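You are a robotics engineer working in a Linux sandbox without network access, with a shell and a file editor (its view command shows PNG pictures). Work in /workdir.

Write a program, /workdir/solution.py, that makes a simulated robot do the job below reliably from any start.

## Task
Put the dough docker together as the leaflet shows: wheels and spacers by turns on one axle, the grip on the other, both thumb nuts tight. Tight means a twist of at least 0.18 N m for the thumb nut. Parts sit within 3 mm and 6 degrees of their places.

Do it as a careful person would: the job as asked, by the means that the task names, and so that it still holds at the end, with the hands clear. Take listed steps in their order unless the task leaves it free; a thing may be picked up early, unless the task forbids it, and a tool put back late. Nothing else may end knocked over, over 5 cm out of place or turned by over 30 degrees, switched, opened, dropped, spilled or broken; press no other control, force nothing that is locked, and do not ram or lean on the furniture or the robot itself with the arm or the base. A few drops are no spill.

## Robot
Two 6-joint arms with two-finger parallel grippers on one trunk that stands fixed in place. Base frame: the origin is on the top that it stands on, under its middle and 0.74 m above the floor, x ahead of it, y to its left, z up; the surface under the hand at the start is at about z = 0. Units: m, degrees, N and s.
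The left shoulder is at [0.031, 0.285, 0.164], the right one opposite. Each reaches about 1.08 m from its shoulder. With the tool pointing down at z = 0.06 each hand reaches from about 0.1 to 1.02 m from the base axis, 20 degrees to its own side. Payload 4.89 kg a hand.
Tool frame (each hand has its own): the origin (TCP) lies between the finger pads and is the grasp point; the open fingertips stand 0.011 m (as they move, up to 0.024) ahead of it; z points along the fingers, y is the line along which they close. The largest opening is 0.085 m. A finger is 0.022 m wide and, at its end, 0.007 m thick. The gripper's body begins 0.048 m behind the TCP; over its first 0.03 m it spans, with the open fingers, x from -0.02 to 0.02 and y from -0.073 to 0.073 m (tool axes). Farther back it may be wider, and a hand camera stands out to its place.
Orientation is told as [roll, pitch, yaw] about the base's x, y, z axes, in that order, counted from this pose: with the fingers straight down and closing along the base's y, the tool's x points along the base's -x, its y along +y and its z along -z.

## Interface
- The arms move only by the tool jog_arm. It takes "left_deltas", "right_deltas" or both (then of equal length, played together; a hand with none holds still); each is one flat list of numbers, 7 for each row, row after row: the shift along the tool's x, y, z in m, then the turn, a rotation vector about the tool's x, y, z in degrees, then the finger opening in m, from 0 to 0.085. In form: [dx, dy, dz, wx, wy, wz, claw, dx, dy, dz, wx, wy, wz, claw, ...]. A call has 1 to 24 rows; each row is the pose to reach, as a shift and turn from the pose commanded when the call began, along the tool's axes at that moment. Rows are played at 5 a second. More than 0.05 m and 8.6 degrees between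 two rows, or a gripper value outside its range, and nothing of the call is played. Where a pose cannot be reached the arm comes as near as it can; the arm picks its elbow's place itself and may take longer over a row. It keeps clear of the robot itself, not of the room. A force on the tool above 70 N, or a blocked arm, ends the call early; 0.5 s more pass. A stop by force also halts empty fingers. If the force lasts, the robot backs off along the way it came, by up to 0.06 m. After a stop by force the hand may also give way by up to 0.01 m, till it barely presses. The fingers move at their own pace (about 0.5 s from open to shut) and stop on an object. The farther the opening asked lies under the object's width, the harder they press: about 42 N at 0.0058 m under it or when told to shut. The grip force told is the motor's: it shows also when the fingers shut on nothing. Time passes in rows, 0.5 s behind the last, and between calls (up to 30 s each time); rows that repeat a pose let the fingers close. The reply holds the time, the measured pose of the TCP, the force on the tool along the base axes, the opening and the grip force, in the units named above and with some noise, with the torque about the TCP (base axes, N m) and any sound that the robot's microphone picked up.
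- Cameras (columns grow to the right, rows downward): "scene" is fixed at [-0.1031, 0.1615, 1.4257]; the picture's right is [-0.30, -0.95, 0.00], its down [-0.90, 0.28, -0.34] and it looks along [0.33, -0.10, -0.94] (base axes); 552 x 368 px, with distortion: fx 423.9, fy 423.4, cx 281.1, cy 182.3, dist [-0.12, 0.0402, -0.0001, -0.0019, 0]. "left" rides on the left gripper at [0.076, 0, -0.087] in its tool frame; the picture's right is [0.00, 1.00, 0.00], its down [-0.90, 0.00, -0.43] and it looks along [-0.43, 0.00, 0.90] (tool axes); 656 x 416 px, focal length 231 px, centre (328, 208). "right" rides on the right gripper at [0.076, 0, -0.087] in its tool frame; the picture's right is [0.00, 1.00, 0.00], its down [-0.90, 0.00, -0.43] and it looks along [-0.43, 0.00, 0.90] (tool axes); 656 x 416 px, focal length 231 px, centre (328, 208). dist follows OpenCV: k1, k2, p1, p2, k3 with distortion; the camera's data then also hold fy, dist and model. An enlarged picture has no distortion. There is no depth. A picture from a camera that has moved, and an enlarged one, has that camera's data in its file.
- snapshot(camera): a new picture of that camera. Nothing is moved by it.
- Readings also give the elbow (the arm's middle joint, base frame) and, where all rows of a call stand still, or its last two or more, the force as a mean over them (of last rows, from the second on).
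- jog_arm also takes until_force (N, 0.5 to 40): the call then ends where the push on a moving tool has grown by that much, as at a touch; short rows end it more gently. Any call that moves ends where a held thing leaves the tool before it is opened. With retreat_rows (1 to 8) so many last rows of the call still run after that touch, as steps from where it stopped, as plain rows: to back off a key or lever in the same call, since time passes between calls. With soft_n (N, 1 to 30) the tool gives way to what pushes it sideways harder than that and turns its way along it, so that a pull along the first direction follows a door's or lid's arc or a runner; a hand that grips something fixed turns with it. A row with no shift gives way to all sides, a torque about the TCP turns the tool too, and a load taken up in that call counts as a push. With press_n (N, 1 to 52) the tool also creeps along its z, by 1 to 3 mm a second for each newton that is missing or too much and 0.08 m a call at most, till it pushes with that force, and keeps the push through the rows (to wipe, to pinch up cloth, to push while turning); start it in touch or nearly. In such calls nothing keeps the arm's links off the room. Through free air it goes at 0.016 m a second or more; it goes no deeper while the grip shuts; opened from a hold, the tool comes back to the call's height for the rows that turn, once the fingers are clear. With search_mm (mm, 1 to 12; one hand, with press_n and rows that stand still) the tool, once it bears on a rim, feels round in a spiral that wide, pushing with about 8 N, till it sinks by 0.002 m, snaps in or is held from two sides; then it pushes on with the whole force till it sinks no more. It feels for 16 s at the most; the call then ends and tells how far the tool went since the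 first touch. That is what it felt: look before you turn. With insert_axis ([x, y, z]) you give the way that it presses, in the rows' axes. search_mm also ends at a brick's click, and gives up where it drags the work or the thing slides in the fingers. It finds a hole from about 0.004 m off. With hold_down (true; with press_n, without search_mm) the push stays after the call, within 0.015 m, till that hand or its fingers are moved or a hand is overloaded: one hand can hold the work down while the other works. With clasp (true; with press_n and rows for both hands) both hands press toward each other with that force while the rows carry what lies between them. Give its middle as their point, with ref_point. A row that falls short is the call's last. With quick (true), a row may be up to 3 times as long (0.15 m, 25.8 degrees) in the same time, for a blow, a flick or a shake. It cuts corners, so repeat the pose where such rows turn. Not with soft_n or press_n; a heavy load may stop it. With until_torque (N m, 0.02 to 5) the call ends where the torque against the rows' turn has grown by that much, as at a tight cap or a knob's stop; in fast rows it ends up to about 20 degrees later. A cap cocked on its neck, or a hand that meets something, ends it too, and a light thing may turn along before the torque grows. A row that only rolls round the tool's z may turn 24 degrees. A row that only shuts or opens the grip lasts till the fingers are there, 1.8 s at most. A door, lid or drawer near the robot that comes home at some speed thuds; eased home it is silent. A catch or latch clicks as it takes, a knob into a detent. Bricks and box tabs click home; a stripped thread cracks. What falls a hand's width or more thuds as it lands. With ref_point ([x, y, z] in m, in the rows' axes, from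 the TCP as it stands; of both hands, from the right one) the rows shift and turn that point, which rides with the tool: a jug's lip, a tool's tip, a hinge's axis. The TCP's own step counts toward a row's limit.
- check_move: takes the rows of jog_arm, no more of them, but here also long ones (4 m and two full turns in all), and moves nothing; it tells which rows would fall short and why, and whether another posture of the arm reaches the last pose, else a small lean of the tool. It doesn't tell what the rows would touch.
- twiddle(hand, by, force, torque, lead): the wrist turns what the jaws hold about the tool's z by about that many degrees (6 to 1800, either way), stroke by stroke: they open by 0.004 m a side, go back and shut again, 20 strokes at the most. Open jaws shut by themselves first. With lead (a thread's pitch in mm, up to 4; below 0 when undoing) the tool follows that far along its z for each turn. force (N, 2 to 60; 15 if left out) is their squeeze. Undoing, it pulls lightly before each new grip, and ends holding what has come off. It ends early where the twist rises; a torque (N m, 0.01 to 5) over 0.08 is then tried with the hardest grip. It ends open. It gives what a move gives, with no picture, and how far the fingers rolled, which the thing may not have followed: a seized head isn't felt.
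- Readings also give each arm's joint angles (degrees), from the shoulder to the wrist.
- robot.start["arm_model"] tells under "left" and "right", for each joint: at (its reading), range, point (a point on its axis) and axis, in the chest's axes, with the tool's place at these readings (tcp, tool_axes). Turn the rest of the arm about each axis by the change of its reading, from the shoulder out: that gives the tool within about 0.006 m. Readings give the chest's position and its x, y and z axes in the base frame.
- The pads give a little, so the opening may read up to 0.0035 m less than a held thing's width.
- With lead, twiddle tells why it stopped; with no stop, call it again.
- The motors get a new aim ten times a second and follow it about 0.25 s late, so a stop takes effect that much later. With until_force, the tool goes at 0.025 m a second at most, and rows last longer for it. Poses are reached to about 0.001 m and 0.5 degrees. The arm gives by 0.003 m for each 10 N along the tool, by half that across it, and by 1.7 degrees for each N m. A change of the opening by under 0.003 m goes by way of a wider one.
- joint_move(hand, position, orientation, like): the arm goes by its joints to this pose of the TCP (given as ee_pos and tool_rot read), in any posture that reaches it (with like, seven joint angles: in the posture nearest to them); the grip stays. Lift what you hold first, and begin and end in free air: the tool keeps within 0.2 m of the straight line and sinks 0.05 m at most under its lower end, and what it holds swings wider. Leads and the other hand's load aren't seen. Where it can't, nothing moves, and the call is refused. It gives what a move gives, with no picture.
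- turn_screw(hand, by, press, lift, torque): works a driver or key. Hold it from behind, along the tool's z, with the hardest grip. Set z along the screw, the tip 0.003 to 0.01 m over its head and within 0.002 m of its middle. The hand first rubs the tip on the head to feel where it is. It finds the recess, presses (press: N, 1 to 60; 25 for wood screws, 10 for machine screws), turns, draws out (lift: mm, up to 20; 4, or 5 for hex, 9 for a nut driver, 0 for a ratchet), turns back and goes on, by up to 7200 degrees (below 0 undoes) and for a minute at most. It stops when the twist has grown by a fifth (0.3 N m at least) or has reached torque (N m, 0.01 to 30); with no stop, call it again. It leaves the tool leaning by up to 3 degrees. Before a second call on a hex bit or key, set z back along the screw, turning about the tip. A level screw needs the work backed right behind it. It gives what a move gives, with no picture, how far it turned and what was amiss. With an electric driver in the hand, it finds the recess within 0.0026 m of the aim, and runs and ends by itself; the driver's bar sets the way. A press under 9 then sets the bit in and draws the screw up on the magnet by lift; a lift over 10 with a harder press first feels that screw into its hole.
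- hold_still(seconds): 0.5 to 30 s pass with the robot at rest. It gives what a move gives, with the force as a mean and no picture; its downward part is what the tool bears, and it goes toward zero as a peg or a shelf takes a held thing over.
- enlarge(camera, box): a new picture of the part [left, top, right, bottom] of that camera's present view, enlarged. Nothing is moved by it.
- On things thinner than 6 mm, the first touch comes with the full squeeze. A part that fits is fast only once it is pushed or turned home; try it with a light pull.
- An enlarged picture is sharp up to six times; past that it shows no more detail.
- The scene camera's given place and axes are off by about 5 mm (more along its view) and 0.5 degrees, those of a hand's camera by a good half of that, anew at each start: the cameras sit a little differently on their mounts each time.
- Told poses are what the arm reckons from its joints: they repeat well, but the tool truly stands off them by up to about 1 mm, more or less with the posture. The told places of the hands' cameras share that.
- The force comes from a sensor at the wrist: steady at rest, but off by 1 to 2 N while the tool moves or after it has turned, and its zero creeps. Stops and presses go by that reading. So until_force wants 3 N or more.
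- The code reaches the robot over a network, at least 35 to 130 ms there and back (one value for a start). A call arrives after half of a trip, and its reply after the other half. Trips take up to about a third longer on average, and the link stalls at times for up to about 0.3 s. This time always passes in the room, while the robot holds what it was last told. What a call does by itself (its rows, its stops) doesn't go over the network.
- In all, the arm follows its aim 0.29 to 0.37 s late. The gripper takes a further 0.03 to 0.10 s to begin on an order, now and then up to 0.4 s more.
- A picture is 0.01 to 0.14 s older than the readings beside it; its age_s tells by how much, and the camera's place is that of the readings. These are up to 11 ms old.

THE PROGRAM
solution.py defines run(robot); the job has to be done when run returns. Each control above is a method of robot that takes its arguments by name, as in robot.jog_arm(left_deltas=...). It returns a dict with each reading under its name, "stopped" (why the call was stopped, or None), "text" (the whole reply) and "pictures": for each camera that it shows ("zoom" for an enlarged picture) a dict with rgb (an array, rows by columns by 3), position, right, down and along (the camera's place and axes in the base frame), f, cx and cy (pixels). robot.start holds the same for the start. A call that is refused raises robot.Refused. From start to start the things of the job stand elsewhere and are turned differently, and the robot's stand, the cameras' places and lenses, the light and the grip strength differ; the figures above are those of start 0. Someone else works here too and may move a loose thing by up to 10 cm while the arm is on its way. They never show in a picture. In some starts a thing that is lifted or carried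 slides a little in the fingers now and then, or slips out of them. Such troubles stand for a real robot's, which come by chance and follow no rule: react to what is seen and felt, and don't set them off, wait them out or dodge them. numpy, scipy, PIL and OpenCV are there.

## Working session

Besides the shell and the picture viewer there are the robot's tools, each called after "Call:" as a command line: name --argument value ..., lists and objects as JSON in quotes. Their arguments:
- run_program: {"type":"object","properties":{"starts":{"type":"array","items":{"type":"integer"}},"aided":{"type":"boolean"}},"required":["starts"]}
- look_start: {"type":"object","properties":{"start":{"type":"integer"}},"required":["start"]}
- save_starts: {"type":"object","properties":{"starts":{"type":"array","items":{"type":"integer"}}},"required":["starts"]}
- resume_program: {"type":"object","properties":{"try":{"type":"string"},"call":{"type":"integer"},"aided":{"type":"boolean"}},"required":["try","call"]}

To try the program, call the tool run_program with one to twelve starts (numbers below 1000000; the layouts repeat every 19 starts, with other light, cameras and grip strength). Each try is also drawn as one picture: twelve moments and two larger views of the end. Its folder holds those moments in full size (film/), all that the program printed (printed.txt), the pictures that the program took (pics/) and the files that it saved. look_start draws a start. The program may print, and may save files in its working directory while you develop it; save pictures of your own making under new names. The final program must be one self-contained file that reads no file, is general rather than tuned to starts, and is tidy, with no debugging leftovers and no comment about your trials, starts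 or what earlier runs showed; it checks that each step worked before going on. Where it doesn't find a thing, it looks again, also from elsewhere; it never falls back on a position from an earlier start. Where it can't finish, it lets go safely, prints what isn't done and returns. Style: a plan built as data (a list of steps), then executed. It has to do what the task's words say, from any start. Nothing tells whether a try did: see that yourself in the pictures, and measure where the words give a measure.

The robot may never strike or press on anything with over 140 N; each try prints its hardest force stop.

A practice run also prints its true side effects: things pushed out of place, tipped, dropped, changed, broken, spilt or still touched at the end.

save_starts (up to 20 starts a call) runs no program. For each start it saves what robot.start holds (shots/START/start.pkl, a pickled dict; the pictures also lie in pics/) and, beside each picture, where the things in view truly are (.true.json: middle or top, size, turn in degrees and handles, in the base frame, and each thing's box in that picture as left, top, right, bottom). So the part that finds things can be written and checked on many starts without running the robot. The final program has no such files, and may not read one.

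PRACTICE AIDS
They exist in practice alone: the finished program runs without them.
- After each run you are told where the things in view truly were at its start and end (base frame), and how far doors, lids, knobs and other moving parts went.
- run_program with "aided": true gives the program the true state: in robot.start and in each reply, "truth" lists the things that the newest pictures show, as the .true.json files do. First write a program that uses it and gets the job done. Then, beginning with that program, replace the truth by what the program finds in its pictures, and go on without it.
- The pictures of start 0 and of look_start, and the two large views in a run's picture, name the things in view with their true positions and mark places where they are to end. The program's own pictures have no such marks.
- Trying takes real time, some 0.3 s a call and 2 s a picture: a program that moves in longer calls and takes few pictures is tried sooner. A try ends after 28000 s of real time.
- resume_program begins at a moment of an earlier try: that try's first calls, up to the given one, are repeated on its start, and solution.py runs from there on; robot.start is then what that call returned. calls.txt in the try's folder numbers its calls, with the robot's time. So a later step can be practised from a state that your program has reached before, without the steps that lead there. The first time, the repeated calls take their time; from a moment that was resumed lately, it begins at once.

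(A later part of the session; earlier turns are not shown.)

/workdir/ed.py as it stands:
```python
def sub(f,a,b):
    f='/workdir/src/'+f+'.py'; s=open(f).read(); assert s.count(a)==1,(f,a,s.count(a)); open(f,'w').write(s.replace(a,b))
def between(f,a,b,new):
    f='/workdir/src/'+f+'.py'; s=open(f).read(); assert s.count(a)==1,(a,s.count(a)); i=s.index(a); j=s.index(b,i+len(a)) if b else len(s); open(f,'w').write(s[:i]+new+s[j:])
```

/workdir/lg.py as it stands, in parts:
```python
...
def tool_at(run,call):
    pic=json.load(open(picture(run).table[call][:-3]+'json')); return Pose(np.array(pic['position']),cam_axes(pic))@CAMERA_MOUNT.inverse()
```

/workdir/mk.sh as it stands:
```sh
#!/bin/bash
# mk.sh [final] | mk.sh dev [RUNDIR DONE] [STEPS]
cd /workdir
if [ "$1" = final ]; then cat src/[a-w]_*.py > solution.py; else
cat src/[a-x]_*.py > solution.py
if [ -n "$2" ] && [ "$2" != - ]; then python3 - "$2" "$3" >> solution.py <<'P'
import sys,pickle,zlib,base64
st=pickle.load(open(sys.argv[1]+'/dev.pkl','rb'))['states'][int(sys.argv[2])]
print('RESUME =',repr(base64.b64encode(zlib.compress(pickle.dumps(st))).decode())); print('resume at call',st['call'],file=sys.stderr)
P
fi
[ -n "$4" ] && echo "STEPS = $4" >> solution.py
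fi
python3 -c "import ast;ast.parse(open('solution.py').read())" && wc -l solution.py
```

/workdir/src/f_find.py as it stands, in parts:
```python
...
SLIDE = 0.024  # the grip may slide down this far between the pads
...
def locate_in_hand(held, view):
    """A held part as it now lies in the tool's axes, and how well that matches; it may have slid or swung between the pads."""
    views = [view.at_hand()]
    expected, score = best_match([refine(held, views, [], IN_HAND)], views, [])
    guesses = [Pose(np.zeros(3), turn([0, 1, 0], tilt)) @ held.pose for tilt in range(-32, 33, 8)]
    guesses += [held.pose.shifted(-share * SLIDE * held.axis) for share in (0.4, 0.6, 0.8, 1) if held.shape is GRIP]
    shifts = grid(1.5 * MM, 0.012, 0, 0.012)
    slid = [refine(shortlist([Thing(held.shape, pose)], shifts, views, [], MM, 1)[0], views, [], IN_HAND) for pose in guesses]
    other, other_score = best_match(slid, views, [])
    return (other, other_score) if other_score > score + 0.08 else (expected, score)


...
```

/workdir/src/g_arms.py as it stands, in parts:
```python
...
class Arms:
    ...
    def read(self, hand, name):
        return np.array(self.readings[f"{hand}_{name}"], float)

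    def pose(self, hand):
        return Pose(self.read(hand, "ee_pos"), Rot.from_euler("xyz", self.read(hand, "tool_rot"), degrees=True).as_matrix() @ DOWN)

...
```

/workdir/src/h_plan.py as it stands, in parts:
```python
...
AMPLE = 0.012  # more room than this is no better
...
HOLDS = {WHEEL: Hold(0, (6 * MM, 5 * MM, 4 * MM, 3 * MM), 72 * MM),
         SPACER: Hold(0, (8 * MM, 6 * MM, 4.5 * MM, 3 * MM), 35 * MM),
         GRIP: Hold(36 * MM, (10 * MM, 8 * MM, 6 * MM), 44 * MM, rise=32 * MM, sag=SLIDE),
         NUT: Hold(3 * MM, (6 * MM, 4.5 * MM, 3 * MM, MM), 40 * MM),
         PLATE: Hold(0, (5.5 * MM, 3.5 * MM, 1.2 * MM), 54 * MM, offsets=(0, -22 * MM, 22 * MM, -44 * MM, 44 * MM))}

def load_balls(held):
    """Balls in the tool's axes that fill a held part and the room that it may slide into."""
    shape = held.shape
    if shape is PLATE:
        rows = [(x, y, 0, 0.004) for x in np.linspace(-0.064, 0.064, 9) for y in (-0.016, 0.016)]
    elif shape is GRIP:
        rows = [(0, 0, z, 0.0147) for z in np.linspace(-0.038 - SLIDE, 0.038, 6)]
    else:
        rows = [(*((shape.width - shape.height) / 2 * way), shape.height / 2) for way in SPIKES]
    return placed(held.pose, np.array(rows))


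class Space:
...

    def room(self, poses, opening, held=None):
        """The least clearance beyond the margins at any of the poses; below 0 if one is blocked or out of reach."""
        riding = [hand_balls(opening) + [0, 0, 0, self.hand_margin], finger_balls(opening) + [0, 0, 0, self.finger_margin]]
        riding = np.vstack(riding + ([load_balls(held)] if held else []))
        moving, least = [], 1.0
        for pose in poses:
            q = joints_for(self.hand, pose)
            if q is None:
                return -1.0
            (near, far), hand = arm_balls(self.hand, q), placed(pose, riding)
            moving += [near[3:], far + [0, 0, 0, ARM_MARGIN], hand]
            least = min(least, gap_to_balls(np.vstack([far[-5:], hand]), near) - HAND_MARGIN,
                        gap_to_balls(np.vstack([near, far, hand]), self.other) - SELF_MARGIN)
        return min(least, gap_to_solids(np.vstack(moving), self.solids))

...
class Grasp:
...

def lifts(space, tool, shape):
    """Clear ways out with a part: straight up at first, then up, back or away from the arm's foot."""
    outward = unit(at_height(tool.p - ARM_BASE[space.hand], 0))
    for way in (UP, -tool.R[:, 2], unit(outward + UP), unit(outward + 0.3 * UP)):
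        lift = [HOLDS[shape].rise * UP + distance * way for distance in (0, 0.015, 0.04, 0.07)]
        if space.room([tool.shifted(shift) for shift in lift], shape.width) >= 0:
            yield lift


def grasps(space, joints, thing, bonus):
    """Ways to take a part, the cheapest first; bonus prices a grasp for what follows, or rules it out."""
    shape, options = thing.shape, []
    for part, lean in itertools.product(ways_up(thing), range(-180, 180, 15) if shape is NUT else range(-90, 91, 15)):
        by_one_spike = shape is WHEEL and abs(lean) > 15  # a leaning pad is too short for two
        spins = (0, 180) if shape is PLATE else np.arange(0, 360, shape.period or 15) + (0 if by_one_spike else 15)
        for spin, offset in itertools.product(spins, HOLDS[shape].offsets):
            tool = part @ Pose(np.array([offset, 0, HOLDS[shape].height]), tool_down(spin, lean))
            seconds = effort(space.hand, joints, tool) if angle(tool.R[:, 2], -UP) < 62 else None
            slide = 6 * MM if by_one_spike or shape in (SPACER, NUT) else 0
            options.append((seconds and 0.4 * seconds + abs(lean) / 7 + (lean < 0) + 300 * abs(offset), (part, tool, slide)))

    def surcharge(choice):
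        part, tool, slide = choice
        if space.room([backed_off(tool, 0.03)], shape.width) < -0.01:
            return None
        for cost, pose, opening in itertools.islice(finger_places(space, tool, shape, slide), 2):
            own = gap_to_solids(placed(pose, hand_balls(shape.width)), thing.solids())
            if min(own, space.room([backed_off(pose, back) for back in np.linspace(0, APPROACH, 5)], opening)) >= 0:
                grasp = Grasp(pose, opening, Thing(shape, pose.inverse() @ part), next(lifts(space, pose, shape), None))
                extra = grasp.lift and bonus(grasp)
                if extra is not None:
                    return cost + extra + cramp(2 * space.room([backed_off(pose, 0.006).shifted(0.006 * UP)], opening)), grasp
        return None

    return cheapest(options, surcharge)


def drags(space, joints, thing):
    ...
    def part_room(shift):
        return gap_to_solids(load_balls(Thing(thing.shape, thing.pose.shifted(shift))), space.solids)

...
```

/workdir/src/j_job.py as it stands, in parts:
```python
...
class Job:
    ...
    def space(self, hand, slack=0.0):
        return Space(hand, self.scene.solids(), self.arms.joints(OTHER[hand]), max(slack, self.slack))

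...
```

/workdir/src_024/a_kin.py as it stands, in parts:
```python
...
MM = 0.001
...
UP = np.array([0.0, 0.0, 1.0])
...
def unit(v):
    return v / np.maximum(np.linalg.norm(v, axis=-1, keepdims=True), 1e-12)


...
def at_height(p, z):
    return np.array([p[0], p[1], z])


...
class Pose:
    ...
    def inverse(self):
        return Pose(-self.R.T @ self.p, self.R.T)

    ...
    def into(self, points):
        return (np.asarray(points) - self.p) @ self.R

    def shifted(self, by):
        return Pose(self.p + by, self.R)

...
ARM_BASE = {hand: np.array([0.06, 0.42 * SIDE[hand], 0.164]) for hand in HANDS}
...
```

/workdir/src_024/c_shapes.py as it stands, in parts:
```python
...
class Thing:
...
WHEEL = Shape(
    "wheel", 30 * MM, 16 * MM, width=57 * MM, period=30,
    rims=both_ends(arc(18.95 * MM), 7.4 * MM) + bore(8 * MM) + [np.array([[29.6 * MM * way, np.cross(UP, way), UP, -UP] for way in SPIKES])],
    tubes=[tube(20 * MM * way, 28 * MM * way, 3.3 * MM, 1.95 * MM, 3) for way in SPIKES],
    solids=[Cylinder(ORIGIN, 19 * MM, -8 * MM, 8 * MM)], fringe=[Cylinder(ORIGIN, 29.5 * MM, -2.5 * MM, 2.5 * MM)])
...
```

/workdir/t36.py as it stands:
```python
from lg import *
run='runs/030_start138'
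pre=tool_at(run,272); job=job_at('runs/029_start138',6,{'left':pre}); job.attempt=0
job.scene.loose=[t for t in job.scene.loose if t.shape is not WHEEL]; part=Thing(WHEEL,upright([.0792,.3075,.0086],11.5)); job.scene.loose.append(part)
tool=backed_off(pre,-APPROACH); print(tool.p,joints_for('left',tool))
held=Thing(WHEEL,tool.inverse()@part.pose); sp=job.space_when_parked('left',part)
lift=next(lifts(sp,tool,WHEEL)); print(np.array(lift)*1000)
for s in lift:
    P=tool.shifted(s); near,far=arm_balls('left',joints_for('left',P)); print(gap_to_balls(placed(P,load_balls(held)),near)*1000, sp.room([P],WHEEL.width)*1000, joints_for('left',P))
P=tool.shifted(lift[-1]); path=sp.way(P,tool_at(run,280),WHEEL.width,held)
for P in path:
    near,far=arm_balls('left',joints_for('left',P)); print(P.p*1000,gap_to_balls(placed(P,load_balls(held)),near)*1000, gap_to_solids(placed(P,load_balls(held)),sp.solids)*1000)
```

```bash
cd /workdir && grep -A2 "took.*opening 5[89]" runs/0[12]*/log.txt runs/03*/log.txt | grep "took\|in hand" | cut -c1-150; python3 - <<'E'
from lg import *
run='runs/030_start138'
for c in (272,280,283,291,294,299):
    T=tool_at(run,c); print(c,T.p*1000,'z',T.R[:,2],'x',T.R[:,0])
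E
```

```text
runs/019_start100/log.txt:[219 312s] took left lean 45 from vertical 45 opening 58.8 grip 21.6
runs/019_start100/log.txt-[225 318s] in hand shift [-0.3 -0.3  0.4] turn [0.2 0.2 0.1] m 0.86
runs/019_start103/log.txt:[150 234s] took left lean 30 from vertical 30 opening 58.9 grip 36.6
runs/019_start103/log.txt-[156 242s] in hand shift [ 0.1 -0.3 -0.1] turn [ 0.1 -0.4 -0.1] m 0.80
runs/019_start106/log.txt:[236 345s] took left lean 30 from vertical 22 opening 58.8 grip 20.7
runs/019_start106/log.txt-[242 352s] in hand shift [ 0.1 -0.1 -0.4] turn [ 0.3 -0.   0. ] m 0.82
runs/019_start96/log.txt:[227 323s] took left lean 30 from vertical 17 opening 58.7 grip 37.7
runs/019_start96/log.txt-[233 330s] in hand shift [ 0.3 -0.1  0.3] turn [0.1 0.2 0.1] m 0.79
runs/019_start97/log.txt:[270 406s] took left lean 60 from vertical 37 opening 58.9 grip 44.7
runs/019_start97/log.txt-[276 417s] in hand shift [0.2 0.3 0.4] turn [-0.3 -0.1  0.1] m 0.80
runs/019_start99/log.txt:[223 335s] took left lean 45 from vertical 22 opening 58.8 grip 25.3
runs/019_start99/log.txt-[229 343s] in hand shift [ 0.1 -0.2 -0.1] turn [ 0.1  0.1 -0.1] m 0.83
runs/022_start116/log.txt:[274 435s] took left lean 60 from vertical 37 opening 58.9 grip 24.0
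runs/022_start118/log.txt:[221 333s] took left lean 45 from vertical 22 opening 58.8 grip 35.9
runs/022_start118/log.txt-[227 342s] in hand shift [ 0.   0.1 -0.3] turn [-0.3 -0.  -0.1] m 0.84
runs/022_start132/log.txt:[354 524s] took left lean 60 from vertical 35 opening 58.7 grip 36.3
runs/022_start132/log.txt-[360 532s] in hand shift [0.7 0.1 0.5] turn [-0.2  1.  -0.1] m 0.73
runs/024_start113/log.txt:[221 311s] took left lean 60 from vertical 35 opening 58.7 grip 25.6
runs/024_start113/log.txt-[227 319s] in hand shift [0.8 0.5 0.2] turn [-1.   0.7 -0.8] m 0.77
runs/024_start116/log.txt:[226 351s] took left lean 60 from vertical 37 opening 58.9 grip 23.2
runs/024_start116/log.txt-[232 358s] in hand shift [0.6 0.5 0.5] turn [0.3 0.8 0.2] m 0.78
runs/024_start132/log.txt:[222 308s] took left lean 60 from vertical 35 opening 58.7 grip 35.9
runs/024_start132/log.txt-[228 315s] in hand shift [0.3 0.2 0.9] turn [ 0.3  0.7 -0.2] m 0.73
runs/024_start99/log.txt:[396 598s] took left lean 45 from vertical 22 opening 58.8 grip 25.0
runs/024_start99/log.txt-[402 606s] in hand shift [ 0.3 -0.7 -0.1] turn [ 0.8 -0.3  0.2] m 0.84
runs/029_start134/log.txt:[220 334s] took left lean 30 from vertical 17 opening 58.9 grip 29.7
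runs/029_start143/log.txt:[274 386s] took left lean 30 from vertical 30 opening 58.9 grip 31.2
runs/029_start143/log.txt-[280 392s] in hand shift [ 1.2 -0.5  2.4] turn [ 0.1 -1.4 -0.9] m 0.84
runs/029_start144/log.txt:[288 448s] took left lean 30 from vertical 22 opening 58.8 grip 36.9
runs/029_start144/log.txt-[294 456s] in hand shift [0.2 0.  1.2] turn [-0.2  0.3  0. ] m 0.87
runs/030_start138/log.txt:[260 408s] took left lean 45 from vertical 45 opening 58.8 grip 20.0
runs/030_start138/log.txt-[266 416s] in hand shift [-0.6  0.2  0.7] turn [-0.1 -0.7  1.2] m 0.07
272 [ 87.12 271.93  55.88] z [-0.14  0.69 -0.71] x [-0.14  0.69  0.71]
280 [241.23  30.19 208.01] z [ 0. -0. -1.] x [ 0.71  0.7  -0.  ]
283 [290.55  81.13 160.1 ] z [ 0.55  0.44 -0.71] x [0.55 0.44 0.71]
291 [229.44  46.89 209.38] z [ 0.  0. -1.] x [0.87 0.5  0.  ]
294 [289.74  81.87 159.88] z [ 0.64  0.29 -0.71] x [0.65 0.29 0.7 ]
299 [300.39 104.72 154.83] z [-0.17 -0.96 -0.21] x [-0.05 -0.21  0.98]
```

```bash
cd /workdir && python3 - <<'E'
from ed import *
sub('h_plan','''def load_balls(held):
    """Balls in the tool's axes that fill a held part and the room that it may slide into."""''','''def load_balls(held, sagged=True):
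    """Balls in the tool's axes that fill a held part, with or without the room that it may slide down into."""''')
sub('h_plan','np.linspace(-0.038 - SLIDE, 0.038, 6)]','np.linspace(-0.038 - sagged * SLIDE, 0.038, 6)]')
sub('h_plan','def room(self, poses, opening, held=None):','def room(self, poses, opening, held=None, sagged=True):')
sub('h_plan','([load_balls(held)] if held else []))\n        moving','([load_balls(held, sagged)] if held else []))\n        moving')
sub('h_plan','load_balls(Thing(thing.shape, thing.pose.shifted(shift))), space.solids)','load_balls(Thing(thing.shape, thing.pose.shifted(shift)), False), space.solids)')
between('h_plan','def lifts(space, tool, shape):','def grasps(','''def best_lift(space, tool, held):
    """The clearest way out with a part, or None: straight up at first, then up, back or away from the arm's foot."""
    outward, best, most = unit(at_height(tool.p - ARM_BASE[space.hand], 0)), None, -1
    for way in (UP, -tool.R[:, 2], unit(outward + UP), unit(outward + 0.3 * UP)):
        lift = [HOLDS[held.shape].rise * UP + distance * way for distance in (0, 0.015, 0.04, 0.07)]
        rooms = [space.room([tool.shifted(shift) for shift in part], held.shape.width, held, False) for part in (lift[:2], lift[2:])]
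        if min(rooms) >= 0 and rooms[1] > most + 2 * MM:
            best, most = lift, rooms[1]
        if most > 2 * AMPLE:
            break
    return best


''')
sub('h_plan','''                grasp = Grasp(pose, opening, Thing(shape, pose.inverse() @ part), next(lifts(space, pose, shape), None))
''','''                held = Thing(shape, pose.inverse() @ part)
                grasp = Grasp(pose, opening, held, best_lift(space, pose, held))
''')
sub('f_find','for tilt in range(-32, 33, 8)]','for tilt in range(-48, 49, 8)]')
s=open('t36.py').read().replace('next(lifts(sp,tool,WHEEL))','best_lift(sp,tool,held)'); open('t36.py','w').write(s)
E
python3 t36.py | head -9; (timeout 560 python3 t6b.py "range(0,10)" > tmp/o1.txt 2>&1 &) ; timeout 560 python3 t6b.py "range(10,19)" > tmp/o2.txt 2>&1; sleep 30; cat tmp/o1.txt tmp/o2.txt | cut -c1-330
```

```text
[0.08 0.3  0.02] [ 51.56  -4.94 151.09 104.61 108.71 -19.77]
[[  0.     0.    12.  ]
 [  2.09 -10.37  22.63]
 [  5.57 -27.66  40.36]
 [  9.74 -48.4   61.63]]
16.109802156646786 11.1818153557019 [ 51.56  -7.63 150.22 101.05 108.71 -19.77]
26.219172355816806 18.8081282613323 [ 52.59  -7.87 147.85  98.18 108.02 -18.96]
45.301544708403945 30.0 [ 54.14  -7.9  143.9   93.83 106.99 -17.75]
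67.47159441701584 30.0 [ 55.77  -7.48 139.15  89.16 105.89 -16.5 ]
0 whL5 e153 | spR7 e153 | whL6 l15 v15 d10 | spR6 | whL3 | spR6 | whL3 | grR11 l30 v60 d0 | siR4 | nuR4 | nuR3 29s
1 whL5 | spR7 e151 | whL4 | spR8 l15 v15 d0 | whL7 l15 v15 d0 e155 | spL12 l30 v60 d9 | whL9 l30 v17 d0 e155 | grR3 | siR4 | nuR4 | nuR4 28s
2 whL5 e155 | spL6 | whL6 l15 v15 d10 | spL5 | whL3 | spR14 l30 v30 d0 | whL12 l60 v38 d0 e152 | grR4 | siR7 l15 v15 d0 | nuL3 | nuR4 37s
3 whL5 | spR6 e151 | whL5 | spR5 | whL4 | spR8 l15 v15 d0 e151 | whL4 | grR3 | siR4 | nuR3 | nuR3 30s
4 whL5 e156 | spR6 | whL4 | spR5 | whL4 l0 v8 d0 e156 | spR5 e154 | whL12 l45 v22 d0 e156 | grR3 | siR4 | nuR3 | nuR4 24s
5 whL6 l15 v15 d43 | spL6 | whL5 l15 v15 d14 | spR6 | whL3 | spR12 l30 v30 d0 e151 | whL9 l30 v30 d0 e152 | grR3 e152 | siR4 | nuR4 | nuR4 e155 22s
6 whL5 e156 | spR7 | whL4 | spR6 | whL3 | spR21 l75 v15 d14 e155 | whL6 l15 v40 d0 e153 | grR3 | siR4 | nuR4 | nuR3 17s
7 whL5 | spR9 l15 v15 d5 e150 | whL7 l15 v15 d10 e151 | spR8 l15 v15 d0 e152 | whL3 | SLACK spR11 l30 v30 d0 | whL6 l15 v16 d0 e158 | grR11 l30 v60 d0 | siR4 | nuR3 | nuR4 e152 24s
8 whL5 | spR6 e151 | whL7 l15 v15 d10 | spR16 l75 v15 d14 | whL4 | whL6 l15 v15 d0 | grR3 | siR4 | nuR3 | nuR3 22s
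10 whL4 | spR7 | whL3 | spL6 | whL3 l0 v31 d0 | spR6 | whL8 l30 v30 d0 | grR4 | siR4 | nuR4 | nuR4 24s
11 whL5 e152 | spR6 | whL7 l15 v15 d10 | spR6 l0 v46 d5 e153 | whL3 | spR8 l15 v15 d0 e154 | whL8 l30 v21 d0 e155 | grR3 | siR4 | nuR4 | nuR4 26s
12 whL5 | spR6 e155 | whL7 l15 v15 d10 | spR6 e157 | whL4 | spR7 l15 v15 d0 | whL4 | grR3 | siR4 | nuR3 | nuR3 27s
13 whL6 e157 | spR6 | whL4 | spR8 l15 v15 d0 | whL7 l15 v15 d0 e156 | spR8 l15 v15 d0 e155 | whL4 l0 v20 d0 | grR3 | siR3 | nuR3 | nuR4 e150 33s
14 whL5 | spR7 e152 | whL7 l15 v15 d10 e151 | spR7 | whL3 l0 v7 d0 e150 | spR8 l15 v15 d0 | whL11 l45 v24 d0 e156 | grR3 | siR4 | nuR4 | nuR3 31s
15 whL5 e156 | spL6 | whL3 | spR6 | whL3 | spR7 e155 | whL8 l30 v30 d0 e150 | grR4 | siR4 | nuL3 | nuR4 21s
16 whL4 e154 | spR7 | whL7 l15 v15 d10 e156 | spR6 | whL3 | spR6 | whL6 l15 v15 d0 e152 | grR11 l30 v60 d0 | siR5 | nuL3 | nuR4 21s
17 whL4 | spR7 | whL6 l15 v15 d10 e153 | spR6 | whL3 | spR6 | whL3 l0 v23 d0 | grR4 | siR5 | nuL3 | nuR4 20s
18 whL7 l15 v15 d38 e154 | spL5 | whL3 | spR6 | whL2 | spR9 l15 v15 d0 | whL11 l60 v30 d0 e152 | grR4 | siR4 | nuR4 | nuR10 l15 v47 d4 16s
```

```bash
cd /workdir && ./mk.sh dev; tail -1 tmp/o1.txt | cut -c1-200; pgrep -f t6b.py
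```

```text
2266 solution.py
9 whL5 e152 | spL6 | whL4 | spL5 | whL7 l15 v22 d0 e155 | spR6 | whL3 l0 v29 d0 | grR3 | siR4 | nuR4 | nuR4 20s
```

Call:
run_program --starts '[133,135,140,147,148,149,150]' --aided true

```text
start 133: the program ran to its end; ended at 934 s after 588 calls; force stops 0; side effects: none; picture: runs/031_start133/film.png
truly, at the start (base frame, m): docker frame middle [0.251, 0.029, 0.063], turned -100.0 degrees; spiked wheel middle [0.293, 0.357, 0.02], turned 64.0 degrees; spacer middle [0.179, -0.15, 0.007], turned -137.0 degrees; spiked wheel middle [0.211, 0.171, 0.02], turned 73.0 degrees; spacer middle [0.3, -0.148, 0.019], turned 77.0 degrees; spiked wheel middle [0.39, 0.348, 0.02], turned -158.0 degrees; spacer middle [0.146, -0.092, 0.007], turned 116.0 degrees; spiked wheel middle [0.346, 0.178, 0.02], turned 6.0 degrees; wooden grip middle [0.326, -0.348, 0.014], turned -1.0 degrees; side plate middle [0.44, -0.165, 0.027], turned -90.0 degrees; thumb nut middle [0.382, -0.098, 0.02], turned -129.0 degrees; thumb nut middle [0.389, -0.145, 0.02], turned -78.0 degrees; dough docker leaflet middle [0.605, 0.03, 0.133], turned -90.0 degrees; rack foot middle [0.645, 0.45, 0.013], turned -90.0 degrees; drying board middle [0.339, 0.255, 0.006], turned -94.0 degrees; drying board middle [0.355, -0.18, 0.019], turned -90.0 degrees
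truly, at the end (base frame, m): docker frame middle [0.253, 0.031, 0.063], turned -101.0 degrees; spiked wheel middle [0.261, 0.078, 0.013], turned 51.0 degrees; spiked wheel middle [0.261, 0.078, 0.071], turned 62.0 degrees; spiked wheel middle [0.261, 0.078, 0.1], turned 153.0 degrees; spacer middle [0.261, 0.078, 0.085], turned 74.0 degrees; spiked wheel middle [0.261, 0.078, 0.042], turned 3.0 degrees; wooden grip middle [0.244, -0.017, 0.057], turned 41.0 degrees; side plate middle [0.253, 0.031, 0.112], turned -101.0 degrees; thumb nut middle [0.244, -0.017, 0.122], turned -47.0 degrees; thumb nut middle [0.262, 0.078, 0.122], turned -33.0 degrees; drying board middle [0.339, 0.255, 0.006], turned -94.0 degrees; rack foot middle [0.645, 0.45, 0.013], turned -90.0 degrees; drying board middle [0.355, -0.18, 0.019], turned -90.0 degrees
315 screw on: nut, wheel axle, 114 mm up: the right hand did not arrive: stopped in row 6 (right hand): the held thing left the tool; the commanded pose is now the measured one
588 end after 11 steps; sim 934 cpu 175 real 2147 mem 369

start 135: the program ran to its end; ended at 545 s after 319 calls; force stops 0; side effects: none; picture: runs/031_start135/film.png
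truly, at the start (base frame, m): docker frame middle [0.095, 0.123, 0.063], turned -94.0 degrees; spiked wheel middle [0.168, 0.346, 0.015], turned 127.0 degrees; spacer middle [0.279, 0.111, 0.007], turned 73.0 degrees; spiked wheel middle [0.23, 0.242, 0.02], turned -79.0 degrees; spacer middle [0.255, -0.173, 0.019], turned -20.0 degrees; spiked wheel middle [0.348, 0.421, 0.008], turned -135.0 degrees; spacer middle [0.242, -0.239, 0.019], turned -1.0 degrees; spiked wheel middle [0.326, 0.219, 0.02], turned -9.0 degrees; wooden grip middle [0.393, -0.236, 0.064], turned 135.0 degrees; side plate middle [0.394, -0.134, 0.027], turned -91.0 degrees; thumb nut middle [0.355, 0.005, 0.008], turned 9.0 degrees; thumb nut middle [0.304, -0.156, 0.02], turned 94.0 degrees; dough docker leaflet middle [0.557, 0.106, 0.133], turned -92.0 degrees; drying board middle [0.305, 0.29, 0.006], turned -90.0 degrees; drying board middle [0.309, -0.147, 0.019], turned -91.0 degrees; rack foot middle [0.595, 0.5, 0.013], turned -90.0 degrees
truly, at the end (base frame, m): docker frame middle [0.096, 0.126, 0.063], turned -91.0 degrees; spiked wheel middle [0.097, 0.174, 0.1], turned 148.0 degrees; spiked wheel middle [0.097, 0.174, 0.071], turned 133.0 degrees; wooden grip middle [0.094, 0.079, 0.057], turned 124.0 degrees; side plate middle [0.096, 0.127, 0.112], turned -91.0 degrees; thumb nut middle [0.355, 0.005, 0.008], turned 9.0 degrees; thumb nut middle [0.305, -0.155, 0.02], turned 94.0 degrees; drying board middle [0.305, 0.29, 0.006], turned -90.0 degrees; rack foot middle [0.595, 0.5, 0.013], turned -90.0 degrees; drying board middle [0.31, -0.146, 0.019], turned -91.0 degrees
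311 screw on: nut, wheel axle, 114 mm up: the left hand finds no place to look from
312 screw on: nut, wheel axle, 114 mm up: the left hand finds no place to look from
313 screw on: nut, wheel axle, 114 mm up: the left hand finds no place to look from
314 screw on: nut, wheel axle, 114 mm up: the left hand finds no place to look from
315 screw on: nut, wheel axle, 114 mm up: the left hand finds no place to look from
316 screw on: nut, wheel axle, 114 mm up: the left hand finds no place to look from
317 screw on: nut, wheel axle, 114 mm up: the left hand finds no place to look from
318 screw on: nut, wheel axle, 114 mm up: the left hand finds no place to look from
319 NOT done, screw on: nut, wheel axle, 114 mm up
319 NOT done, screw on: nut, grip axle, 114 mm up
319 end after 9 steps; sim 545 cpu 228 real 969 mem 360

start 140: the program ran to its end; ended at 794 s after 525 calls; force stops 0; side effects: none; picture: runs/031_start140/film.png
truly, at the start (base frame, m): docker frame middle [0.198, 0.032, 0.063], turned 59.0 degrees; spiked wheel middle [0.207, 0.247, 0.02], turned -120.0 degrees; spiked wheel middle [0.158, 0.159, 0.016], turned -99.0 degrees; spacer middle [0.07, -0.186, 0.007], turned -123.0 degrees; spiked wheel middle [0.384, 0.281, 0.02], turned -151.0 degrees; spacer middle [0.133, -0.212, 0.007], turned -128.0 degrees; spiked wheel middle [0.337, 0.163, 0.02], turned -110.0 degrees; wooden grip middle [0.334, -0.372, 0.014], turned -171.0 degrees; side plate middle [0.382, -0.179, 0.027], turned -87.0 degrees; thumb nut middle [0.261, -0.138, 0.02], turned -73.0 degrees; thumb nut middle [0.251, -0.195, 0.02], turned 41.0 degrees; dough docker leaflet middle [0.555, 0.03, 0.133], turned -90.0 degrees; drying board middle [0.302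, 0.243, 0.006], turned -97.0 degrees; rack foot middle [0.595, 0.45, 0.013], turned -90.0 degrees
truly, at the end (base frame, m): docker frame middle [0.198, 0.032, 0.063], turned 57.0 degrees; spiked wheel middle [0.171, -0.008, 0.013], turned -108.0 degrees; spiked wheel middle [0.172, -0.009, 0.1], turned -123.0 degrees; spiked wheel middle [0.172, -0.008, 0.042], turned -152.0 degrees; spiked wheel middle [0.172, -0.008, 0.071], turned -93.0 degrees; wooden grip middle [0.224, 0.072, 0.057], turned -156.0 degrees; side plate middle [0.198, 0.032, 0.112], turned 57.0 degrees; thumb nut middle [0.172, -0.008, 0.122], turned 0.0 degrees; thumb nut middle [0.224, 0.072, 0.122], turned 65.0 degrees; drying board middle [0.302, 0.243, 0.006], turned -97.0 degrees; rack foot middle [0.595, 0.45, 0.013], turned -90.0 degrees; drying board middle [0.298, -0.198, 0.019], turned -87.0 degrees
525 end after 11 steps; sim 794 cpu 149 real 2093 mem 358

start 147: the program ran to its end; ended at 851 s after 530 calls; force stops 0; side effects: none; picture: runs/031_start147/film.png
truly, at the start (base frame, m): docker frame middle [0.179, 0.036, 0.063], turned -157.0 degrees; spiked wheel middle [0.209, 0.369, 0.016], turned -128.0 degrees; spacer middle [0.094, -0.058, 0.007], turned 165.0 degrees; spiked wheel middle [0.166, 0.224, 0.02], turned 120.0 degrees; spacer middle [0.093, -0.122, 0.007], turned 176.0 degrees; spiked wheel middle [0.369, 0.362, 0.01], turned -79.0 degrees; spacer middle [0.198, -0.224, 0.019], turned 35.0 degrees; spiked wheel middle [0.342, 0.187, 0.02], turned 19.0 degrees; wooden grip middle [0.295, -0.257, 0.064], turned 26.0 degrees; side plate middle [0.39, -0.165, 0.027], turned -90.0 degrees; thumb nut middle [0.288, -0.089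, 0.02], turned -27.0 degrees; thumb nut middle [0.302, -0.185, 0.02], turned -134.0 degrees; dough docker leaflet middle [0.557, 0.044, 0.133], turned -92.0 degrees; drying board middle [0.305, -0.18, 0.019], turned -90.0 degrees; drying board middle [0.285, 0.246, 0.006], turned -99.0 degrees
truly, at the end (base frame, m): docker frame middle [0.177, 0.035, 0.063], turned -162.0 degrees; spiked wheel middle [0.223, 0.049, 0.1], turned -128.0 degrees; spiked wheel middle [0.223, 0.05, 0.042], turned 126.0 degrees; spiked wheel middle [0.223, 0.049, 0.071], turned 127.0 degrees; spacer middle [0.223, 0.049, 0.085], turned -49.0 degrees; spiked wheel middle [0.223, 0.049, 0.013], turned -87.0 degrees; wooden grip middle [0.131, 0.02, 0.057], turned 35.0 degrees; side plate middle [0.177, 0.035, 0.112], turned -162.0 degrees; thumb nut middle [0.132, 0.02, 0.122], turned -97.0 degrees; thumb nut middle [0.223, 0.049, 0.122], turned -39.0 degrees; drying board middle [0.285, 0.246, 0.006], turned -99.0 degrees; rack foot middle [0.595, 0.45, 0.013], turned -90.0 degrees; drying board middle [0.305, -0.18, 0.019], turned -90.0 degrees
530 end after 11 steps; sim 851 cpu 146 real 2187 mem 361

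start 148: the program ran to its end; ended at 875 s after 576 calls; force stops 0; side effects: none; picture: runs/031_start148/film.png
truly, at the start (base frame, m): docker frame middle [0.28, 0.126, 0.063], turned 167.0 degrees; spiked wheel middle [0.224, 0.382, 0.02], turned 25.0 degrees; spacer middle [0.266, 0.029, 0.007], turned -95.0 degrees; spiked wheel middle [0.249, 0.235, 0.02], turned 111.0 degrees; spacer middle [0.225, -0.101, 0.019], turned 180.0 degrees; spiked wheel middle [0.388, 0.323, 0.02], turned -94.0 degrees; spacer middle [0.236, -0.217, 0.019], turned 37.0 degrees; spiked wheel middle [0.393, 0.237, 0.02], turned -86.0 degrees; wooden grip middle [0.291, -0.225, 0.064], turned -140.0 degrees; side plate middle [0.386, -0.137, 0.027], turned -95.0 degrees; thumb nut middle [0.35, 0.014, 0.008], turned -137.0 degrees; thumb nut middle [0.281, -0.075, 0.02], turned -65.0 degrees; dough docker leaflet middle [0.552, 0.094, 0.133], turned -89.0 degrees; drying board middle [0.305, 0.29, 0.006], turned -90.0 degrees; drying board middle [0.3, -0.145, 0.019], turned -95.0 degrees; rack foot middle [0.595, 0.5, 0.013], turned -90.0 degrees
truly, at the end (base frame, m): docker frame middle [0.283, 0.123, 0.063], turned 164.0 degrees; spiked wheel middle [0.329, 0.11, 0.1], turned 105.0 degrees; spiked wheel middle [0.329, 0.11, 0.013], turned 132.0 degrees; spiked wheel middle [0.329, 0.11, 0.071], turned -120.0 degrees; spiked wheel middle [0.329, 0.11, 0.042], turned -44.0 degrees; wooden grip middle [0.236, 0.136, 0.057], turned -144.0 degrees; side plate middle [0.283, 0.122, 0.112], turned 164.0 degrees; thumb nut middle [0.329, 0.11, 0.122], turned -81.0 degrees; thumb nut middle [0.237, 0.136, 0.122], turned -65.0 degrees; drying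 board middle [0.305, 0.29, 0.006], turned -90.0 degrees; rack foot middle [0.595, 0.5, 0.013], turned -90.0 degrees; drying board middle [0.3, -0.145, 0.019], turned -95.0 degrees
95 slide on: wheel, wheel axle, 34 mm up: the wheel has been moved
576 end after 11 steps; sim 875 cpu 205 real 2238 mem 371

start 149: the program ran to its end; ended at 1270 s after 796 calls; force stops 0; side effects: none; picture: runs/031_start149/film.png
truly, at the start (base frame, m): docker frame middle [0.377, 0.113, 0.063], turned 1.0 degrees; spiked wheel middle [0.244, 0.392, 0.02], turned -75.0 degrees; spacer middle [0.231, -0.011, 0.019], turned -176.0 degrees; spiked wheel middle [0.204, 0.223, 0.008], turned 73.0 degrees; spacer middle [0.254, -0.057, 0.019], turned -97.0 degrees; spiked wheel middle [0.341, 0.392, 0.02], turned -50.0 degrees; spacer middle [0.226, -0.149, 0.019], turned 92.0 degrees; spiked wheel middle [0.35, 0.268, 0.02], turned -75.0 degrees; wooden grip middle [0.433, -0.243, 0.014], turned -2.0 degrees; side plate middle [0.424, -0.065, 0.027], turned -97.0 degrees; thumb nut middle [0.313, 0.033, 0.02], turned -153.0 degrees; thumb nut middle [0.366, -0.06, 0.02], turned -105.0 degrees; rack foot middle [0.645, 0.55, 0.013], turned -90.0 degrees; dough docker leaflet middle [0.606, 0.122, 0.133], turned -89.0 degrees; drying board middle [0.338, -0.069, 0.019], turned -97.0 degrees; drying board middle [0.337, 0.341, 0.006], turned -72.0 degrees
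truly, at the end (base frame, m): docker frame middle [0.378, 0.115, 0.063], turned -3.0 degrees; spiked wheel middle [0.33, 0.117, 0.1], turned -30.0 degrees; spiked wheel middle [0.33, 0.117, 0.013], turned 90.0 degrees; spacer middle [0.33, 0.117, 0.085], turned -78.0 degrees; spiked wheel middle [0.33, 0.117, 0.071], turned 90.0 degrees; spiked wheel middle [0.33, 0.117, 0.042], turned -44.0 degrees; wooden grip middle [0.426, 0.113, 0.057], turned -21.0 degrees; side plate middle [0.378, 0.115, 0.112], turned -3.0 degrees; thumb nut middle [0.33, 0.117, 0.122], turned -105.0 degrees; thumb nut middle [0.426, 0.112, 0.122], turned -86.0 degrees; drying board middle [0.337, 0.341, 0.006], turned -72.0 degrees; rack foot middle [0.645, 0.55, 0.013], turned -90.0 degrees
78 slide on: wheel, wheel axle, 5 mm up: the left hand did not arrive: stopped in row 8 (left hand): the held thing left the tool; the commanded pose is now the measured one
433 slide on: side plate, axles, 109 mm up: the right hand did not arrive: stopped in row 6 (right hand): the held thing left the tool; the commanded pose is now the measured one
796 end after 11 steps; sim 1270 cpu 407 real 2635 mem 580

start 150: the program ran to its end; ended at 913 s after 597 calls; force stops 0; side effects: none; picture: runs/031_start150/film.png
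truly, at the start (base frame, m): docker frame middle [0.233, 0.113, 0.063], turned -5.0 degrees; spiked wheel middle [0.272, 0.4, 0.02], turned -89.0 degrees; spacer middle [0.283, -0.044, 0.019], turned -40.0 degrees; spiked wheel middle [0.338, 0.239, 0.015], turned 15.0 degrees; spacer middle [0.251, -0.095, 0.019], turned -92.0 degrees; spiked wheel middle [0.436, 0.389, 0.02], turned -131.0 degrees; spacer middle [0.289, -0.186, 0.019], turned -106.0 degrees; spiked wheel middle [0.425, 0.195, 0.008], turned -176.0 degrees; wooden grip middle [0.363, -0.143, 0.064], turned -91.0 degrees; side plate middle [0.422, -0.088, 0.027], turned -92.0 degrees; thumb nut middle [0.443, 0.043, 0.008], turned -37.0 degrees; thumb nut middle [0.355, -0.079, 0.02], turned 113.0 degrees; rack foot middle [0.645, 0.55, 0.013], turned -90.0 degrees; dough docker leaflet middle [0.6, 0.151, 0.133], turned -89.0 degrees; drying board middle [0.336, -0.1, 0.019], turned -92.0 degrees; drying board middle [0.348, 0.353, 0.006], turned -89.0 degrees
truly, at the end (base frame, m): docker frame middle [0.238, 0.114, 0.063], turned -6.0 degrees; spiked wheel middle [0.19, 0.119, 0.042], turned -66.0 degrees; spiked wheel middle [0.19, 0.119, 0.1], turned -7.0 degrees; spiked wheel middle [0.19, 0.119, 0.013], turned 161.0 degrees; spiked wheel middle [0.19, 0.119, 0.071], turned -157.0 degrees; wooden grip middle [0.286, 0.109, 0.057], turned -52.0 degrees; side plate middle [0.238, 0.114, 0.112], turned -6.0 degrees; thumb nut middle [0.19, 0.119, 0.122], turned 23.0 degrees; thumb nut middle [0.285, 0.109, 0.122], turned 116.0 degrees; drying board middle [0.336, -0.1, 0.019], turned -92.0 degrees; drying board middle [0.348, 0.353, 0.006], turned -89.0 degrees
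424 screw on: nut, grip axle, 114 mm up: the nut has been moved
597 the hands could not be moved aside: the left hand finds no way aside
597 end after 11 steps; sim 913 cpu 174 real 2285 mem 373
```

```bash
cd /workdir; tail -24 runs/031_start135/log.txt | head -14 | cut -c1-220; sed -n '300,312p' runs/031_start135/calls.txt | tr '\n' ';'; echo; tail -12 runs/031_start150/log.txt | cut -c1-260; tail -16 runs/031_start150/calls.txt | tr '\n' ';'
```

```text
[276 385s] docker 1 [ 95.3 126.3   0.2] yaw -91.5 n 189 m 0.65 err [-0.7  0.3 -0.3] ttilt 0
[276 385s] on axle [-0.3  0.7  1.1] tilt 0.2 m 0.73
[276 385s] >>> done, slide on: grip, grip axle, 5 mm up
[283 392s] inspect right side plate [ 395.1 -133.1   27.8] tilt 0 yaw -91.2 m 0.92 err [ 0.1 -0.1  0.8] ttilt 0
[291 403s] took right lean 15 from vertical 15 opening 39.9 grip 20.9
[294 408s] docker 1 [ 95.6 127.2  -0.8] yaw -91.6 n 289 m 0.65 err [-0.4  1.2 -1.3] ttilt 0
[297 412s] in hand shift [0.4 0.1 3.7] turn [-0.1  0.2 -0.1] m 0.80
[300 414s] in hand shift [-0.  -0.   0.3] turn [-0.2 -0.2  0.1] m 0.79
[301 414s] docker 2 [ 95.6 127.   -0.6] yaw -91.6 n 102 m 0.50 err [-0.4  1.  -1.1] ttilt 0
[304 422s] felt down to 110.2 short [0.4 0.2 2.2] F [-0.5 -0.3 -0.2] touch
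[307 425s] docker 1 [ 95.6 127.4   0.9] yaw -91.5 n 98 m 0.69 err [-0.4  1.4  0.4] ttilt 0
[307 425s] on axle [0.1 0.1 0.3] tilt 0.3 m 0.79
[307 425s] >>> done, slide on: side plate, axles, 109 mm up
[311 433s] >>> screw on: nut, wheel axle, 114 mm up: the left hand finds no place to look from
300 413.8 s enlarge;301 414.2 s enlarge;302 416.4 s jog_arm;303 417.5 s jog_arm;304 422.2 s jog_arm;305 423.3 s jog_arm;306 424.9 s jog_arm;307 425.0 s enlarge;308 426.0 s check_move;309 431.1 s jog_arm;310 431.1 s check_move;311 432.6 s jog_arm;312 441.5 s hold_still;
[580 890s] roll 3 other F [-0.2  3.6  0.3] [285.9 110.4 145.5] yaw 173.7 F [ 0.7 -3.   0.7] T [-14.   3.  26.] open 26.1  [('do', [0.238, 0.115, 0.063], -6.0), ('th', [0.286, 0.11, 0.122], 129.0)]
[581 892s] roll 3 other F [-1.   3.9  1.1] [285.9 110.5 145.5] yaw 171.0 F [ 1.  -3.5  0.6] T [-5.  7. 37.] open 26.1  [('do', [0.238, 0.115, 0.063], -6.0), ('th', [0.286, 0.11, 0.122], 126.0)]
[582 892s] roll 3 other F [-0.3  3.5  0.8] [285.9 110.4 145.5] yaw 167.9 F [ 0.7 -3.8  0.9] T [-17.   0.  37.] open 26.1  [('do', [0.238, 0.115, 0.063], -6.0), ('th', [0.286, 0.11, 0.122], 124.0)]
[583 893s] roll 3 other F [-0.6  3.9  1.2] [285.9 110.6 145.6] yaw 165.3 F [ 0.9 -3.6  0.5] T [-6.  3. 38.] open 26.1  [('do', [0.238, 0.115, 0.063], -6.0), ('th', [0.286, 0.111, 0.122], 121.0)]
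[584 894s] roll 3 other F [-1.1  4.5  1.3] [285.8 110.4 145.6] yaw 162.1 F [ 0.7 -3.4  0.4] T [-6. -3. 40.] open 26.1  [('do', [0.238, 0.115, 0.063], -7.0), ('th', [0.285, 0.11, 0.122], 118.0)]
[585 895s] roll 3 other F [-0.8  4.3  1.1] [285.8 110.5 145.6] yaw 159.1 F [ 0.7 -4.3  0.6] T [-15.   1.  43.] open 26.1  [('do', [0.238, 0.115, 0.063], -7.0), ('th', [0.285, 0.11, 0.122], 116.0)]
[585 895s] WRUNG True 0.43
[588 899s] docker 1 [238.2 114.4   1.5] yaw -6.6 n 188 m 0.72 err [0.2 0.4 1. ] ttilt 0
[588 899s] on axle [-0.5  0.1 -1.2] tilt 1.4 m 0.86
[594 909s] >>> done, screw on: nut, grip axle, 114 mm up
[597 913s] >>> the hands could not be moved aside: the left hand finds no way aside
[597 913s] >>> end after 11 steps; sim 913 cpu 174 real 2285 mem 373
582 892.4 s jog_arm;583 893.4 s jog_arm;584 894.3 s jog_arm;585 895.3 s jog_arm;586 896.9 s jog_arm;587 898.6 s jog_arm;588 898.6 s enlarge;589 899.5 s check_move;590 904.7 s jog_arm;591 904.7 s check_move;592 905.9 s jog_arm;593 907.0 s jog_arm;594 908.6 s jog_arm;595 909.6 s hold_still;596 911.0 s jog_arm;597 912.7 s jog_arm;
```

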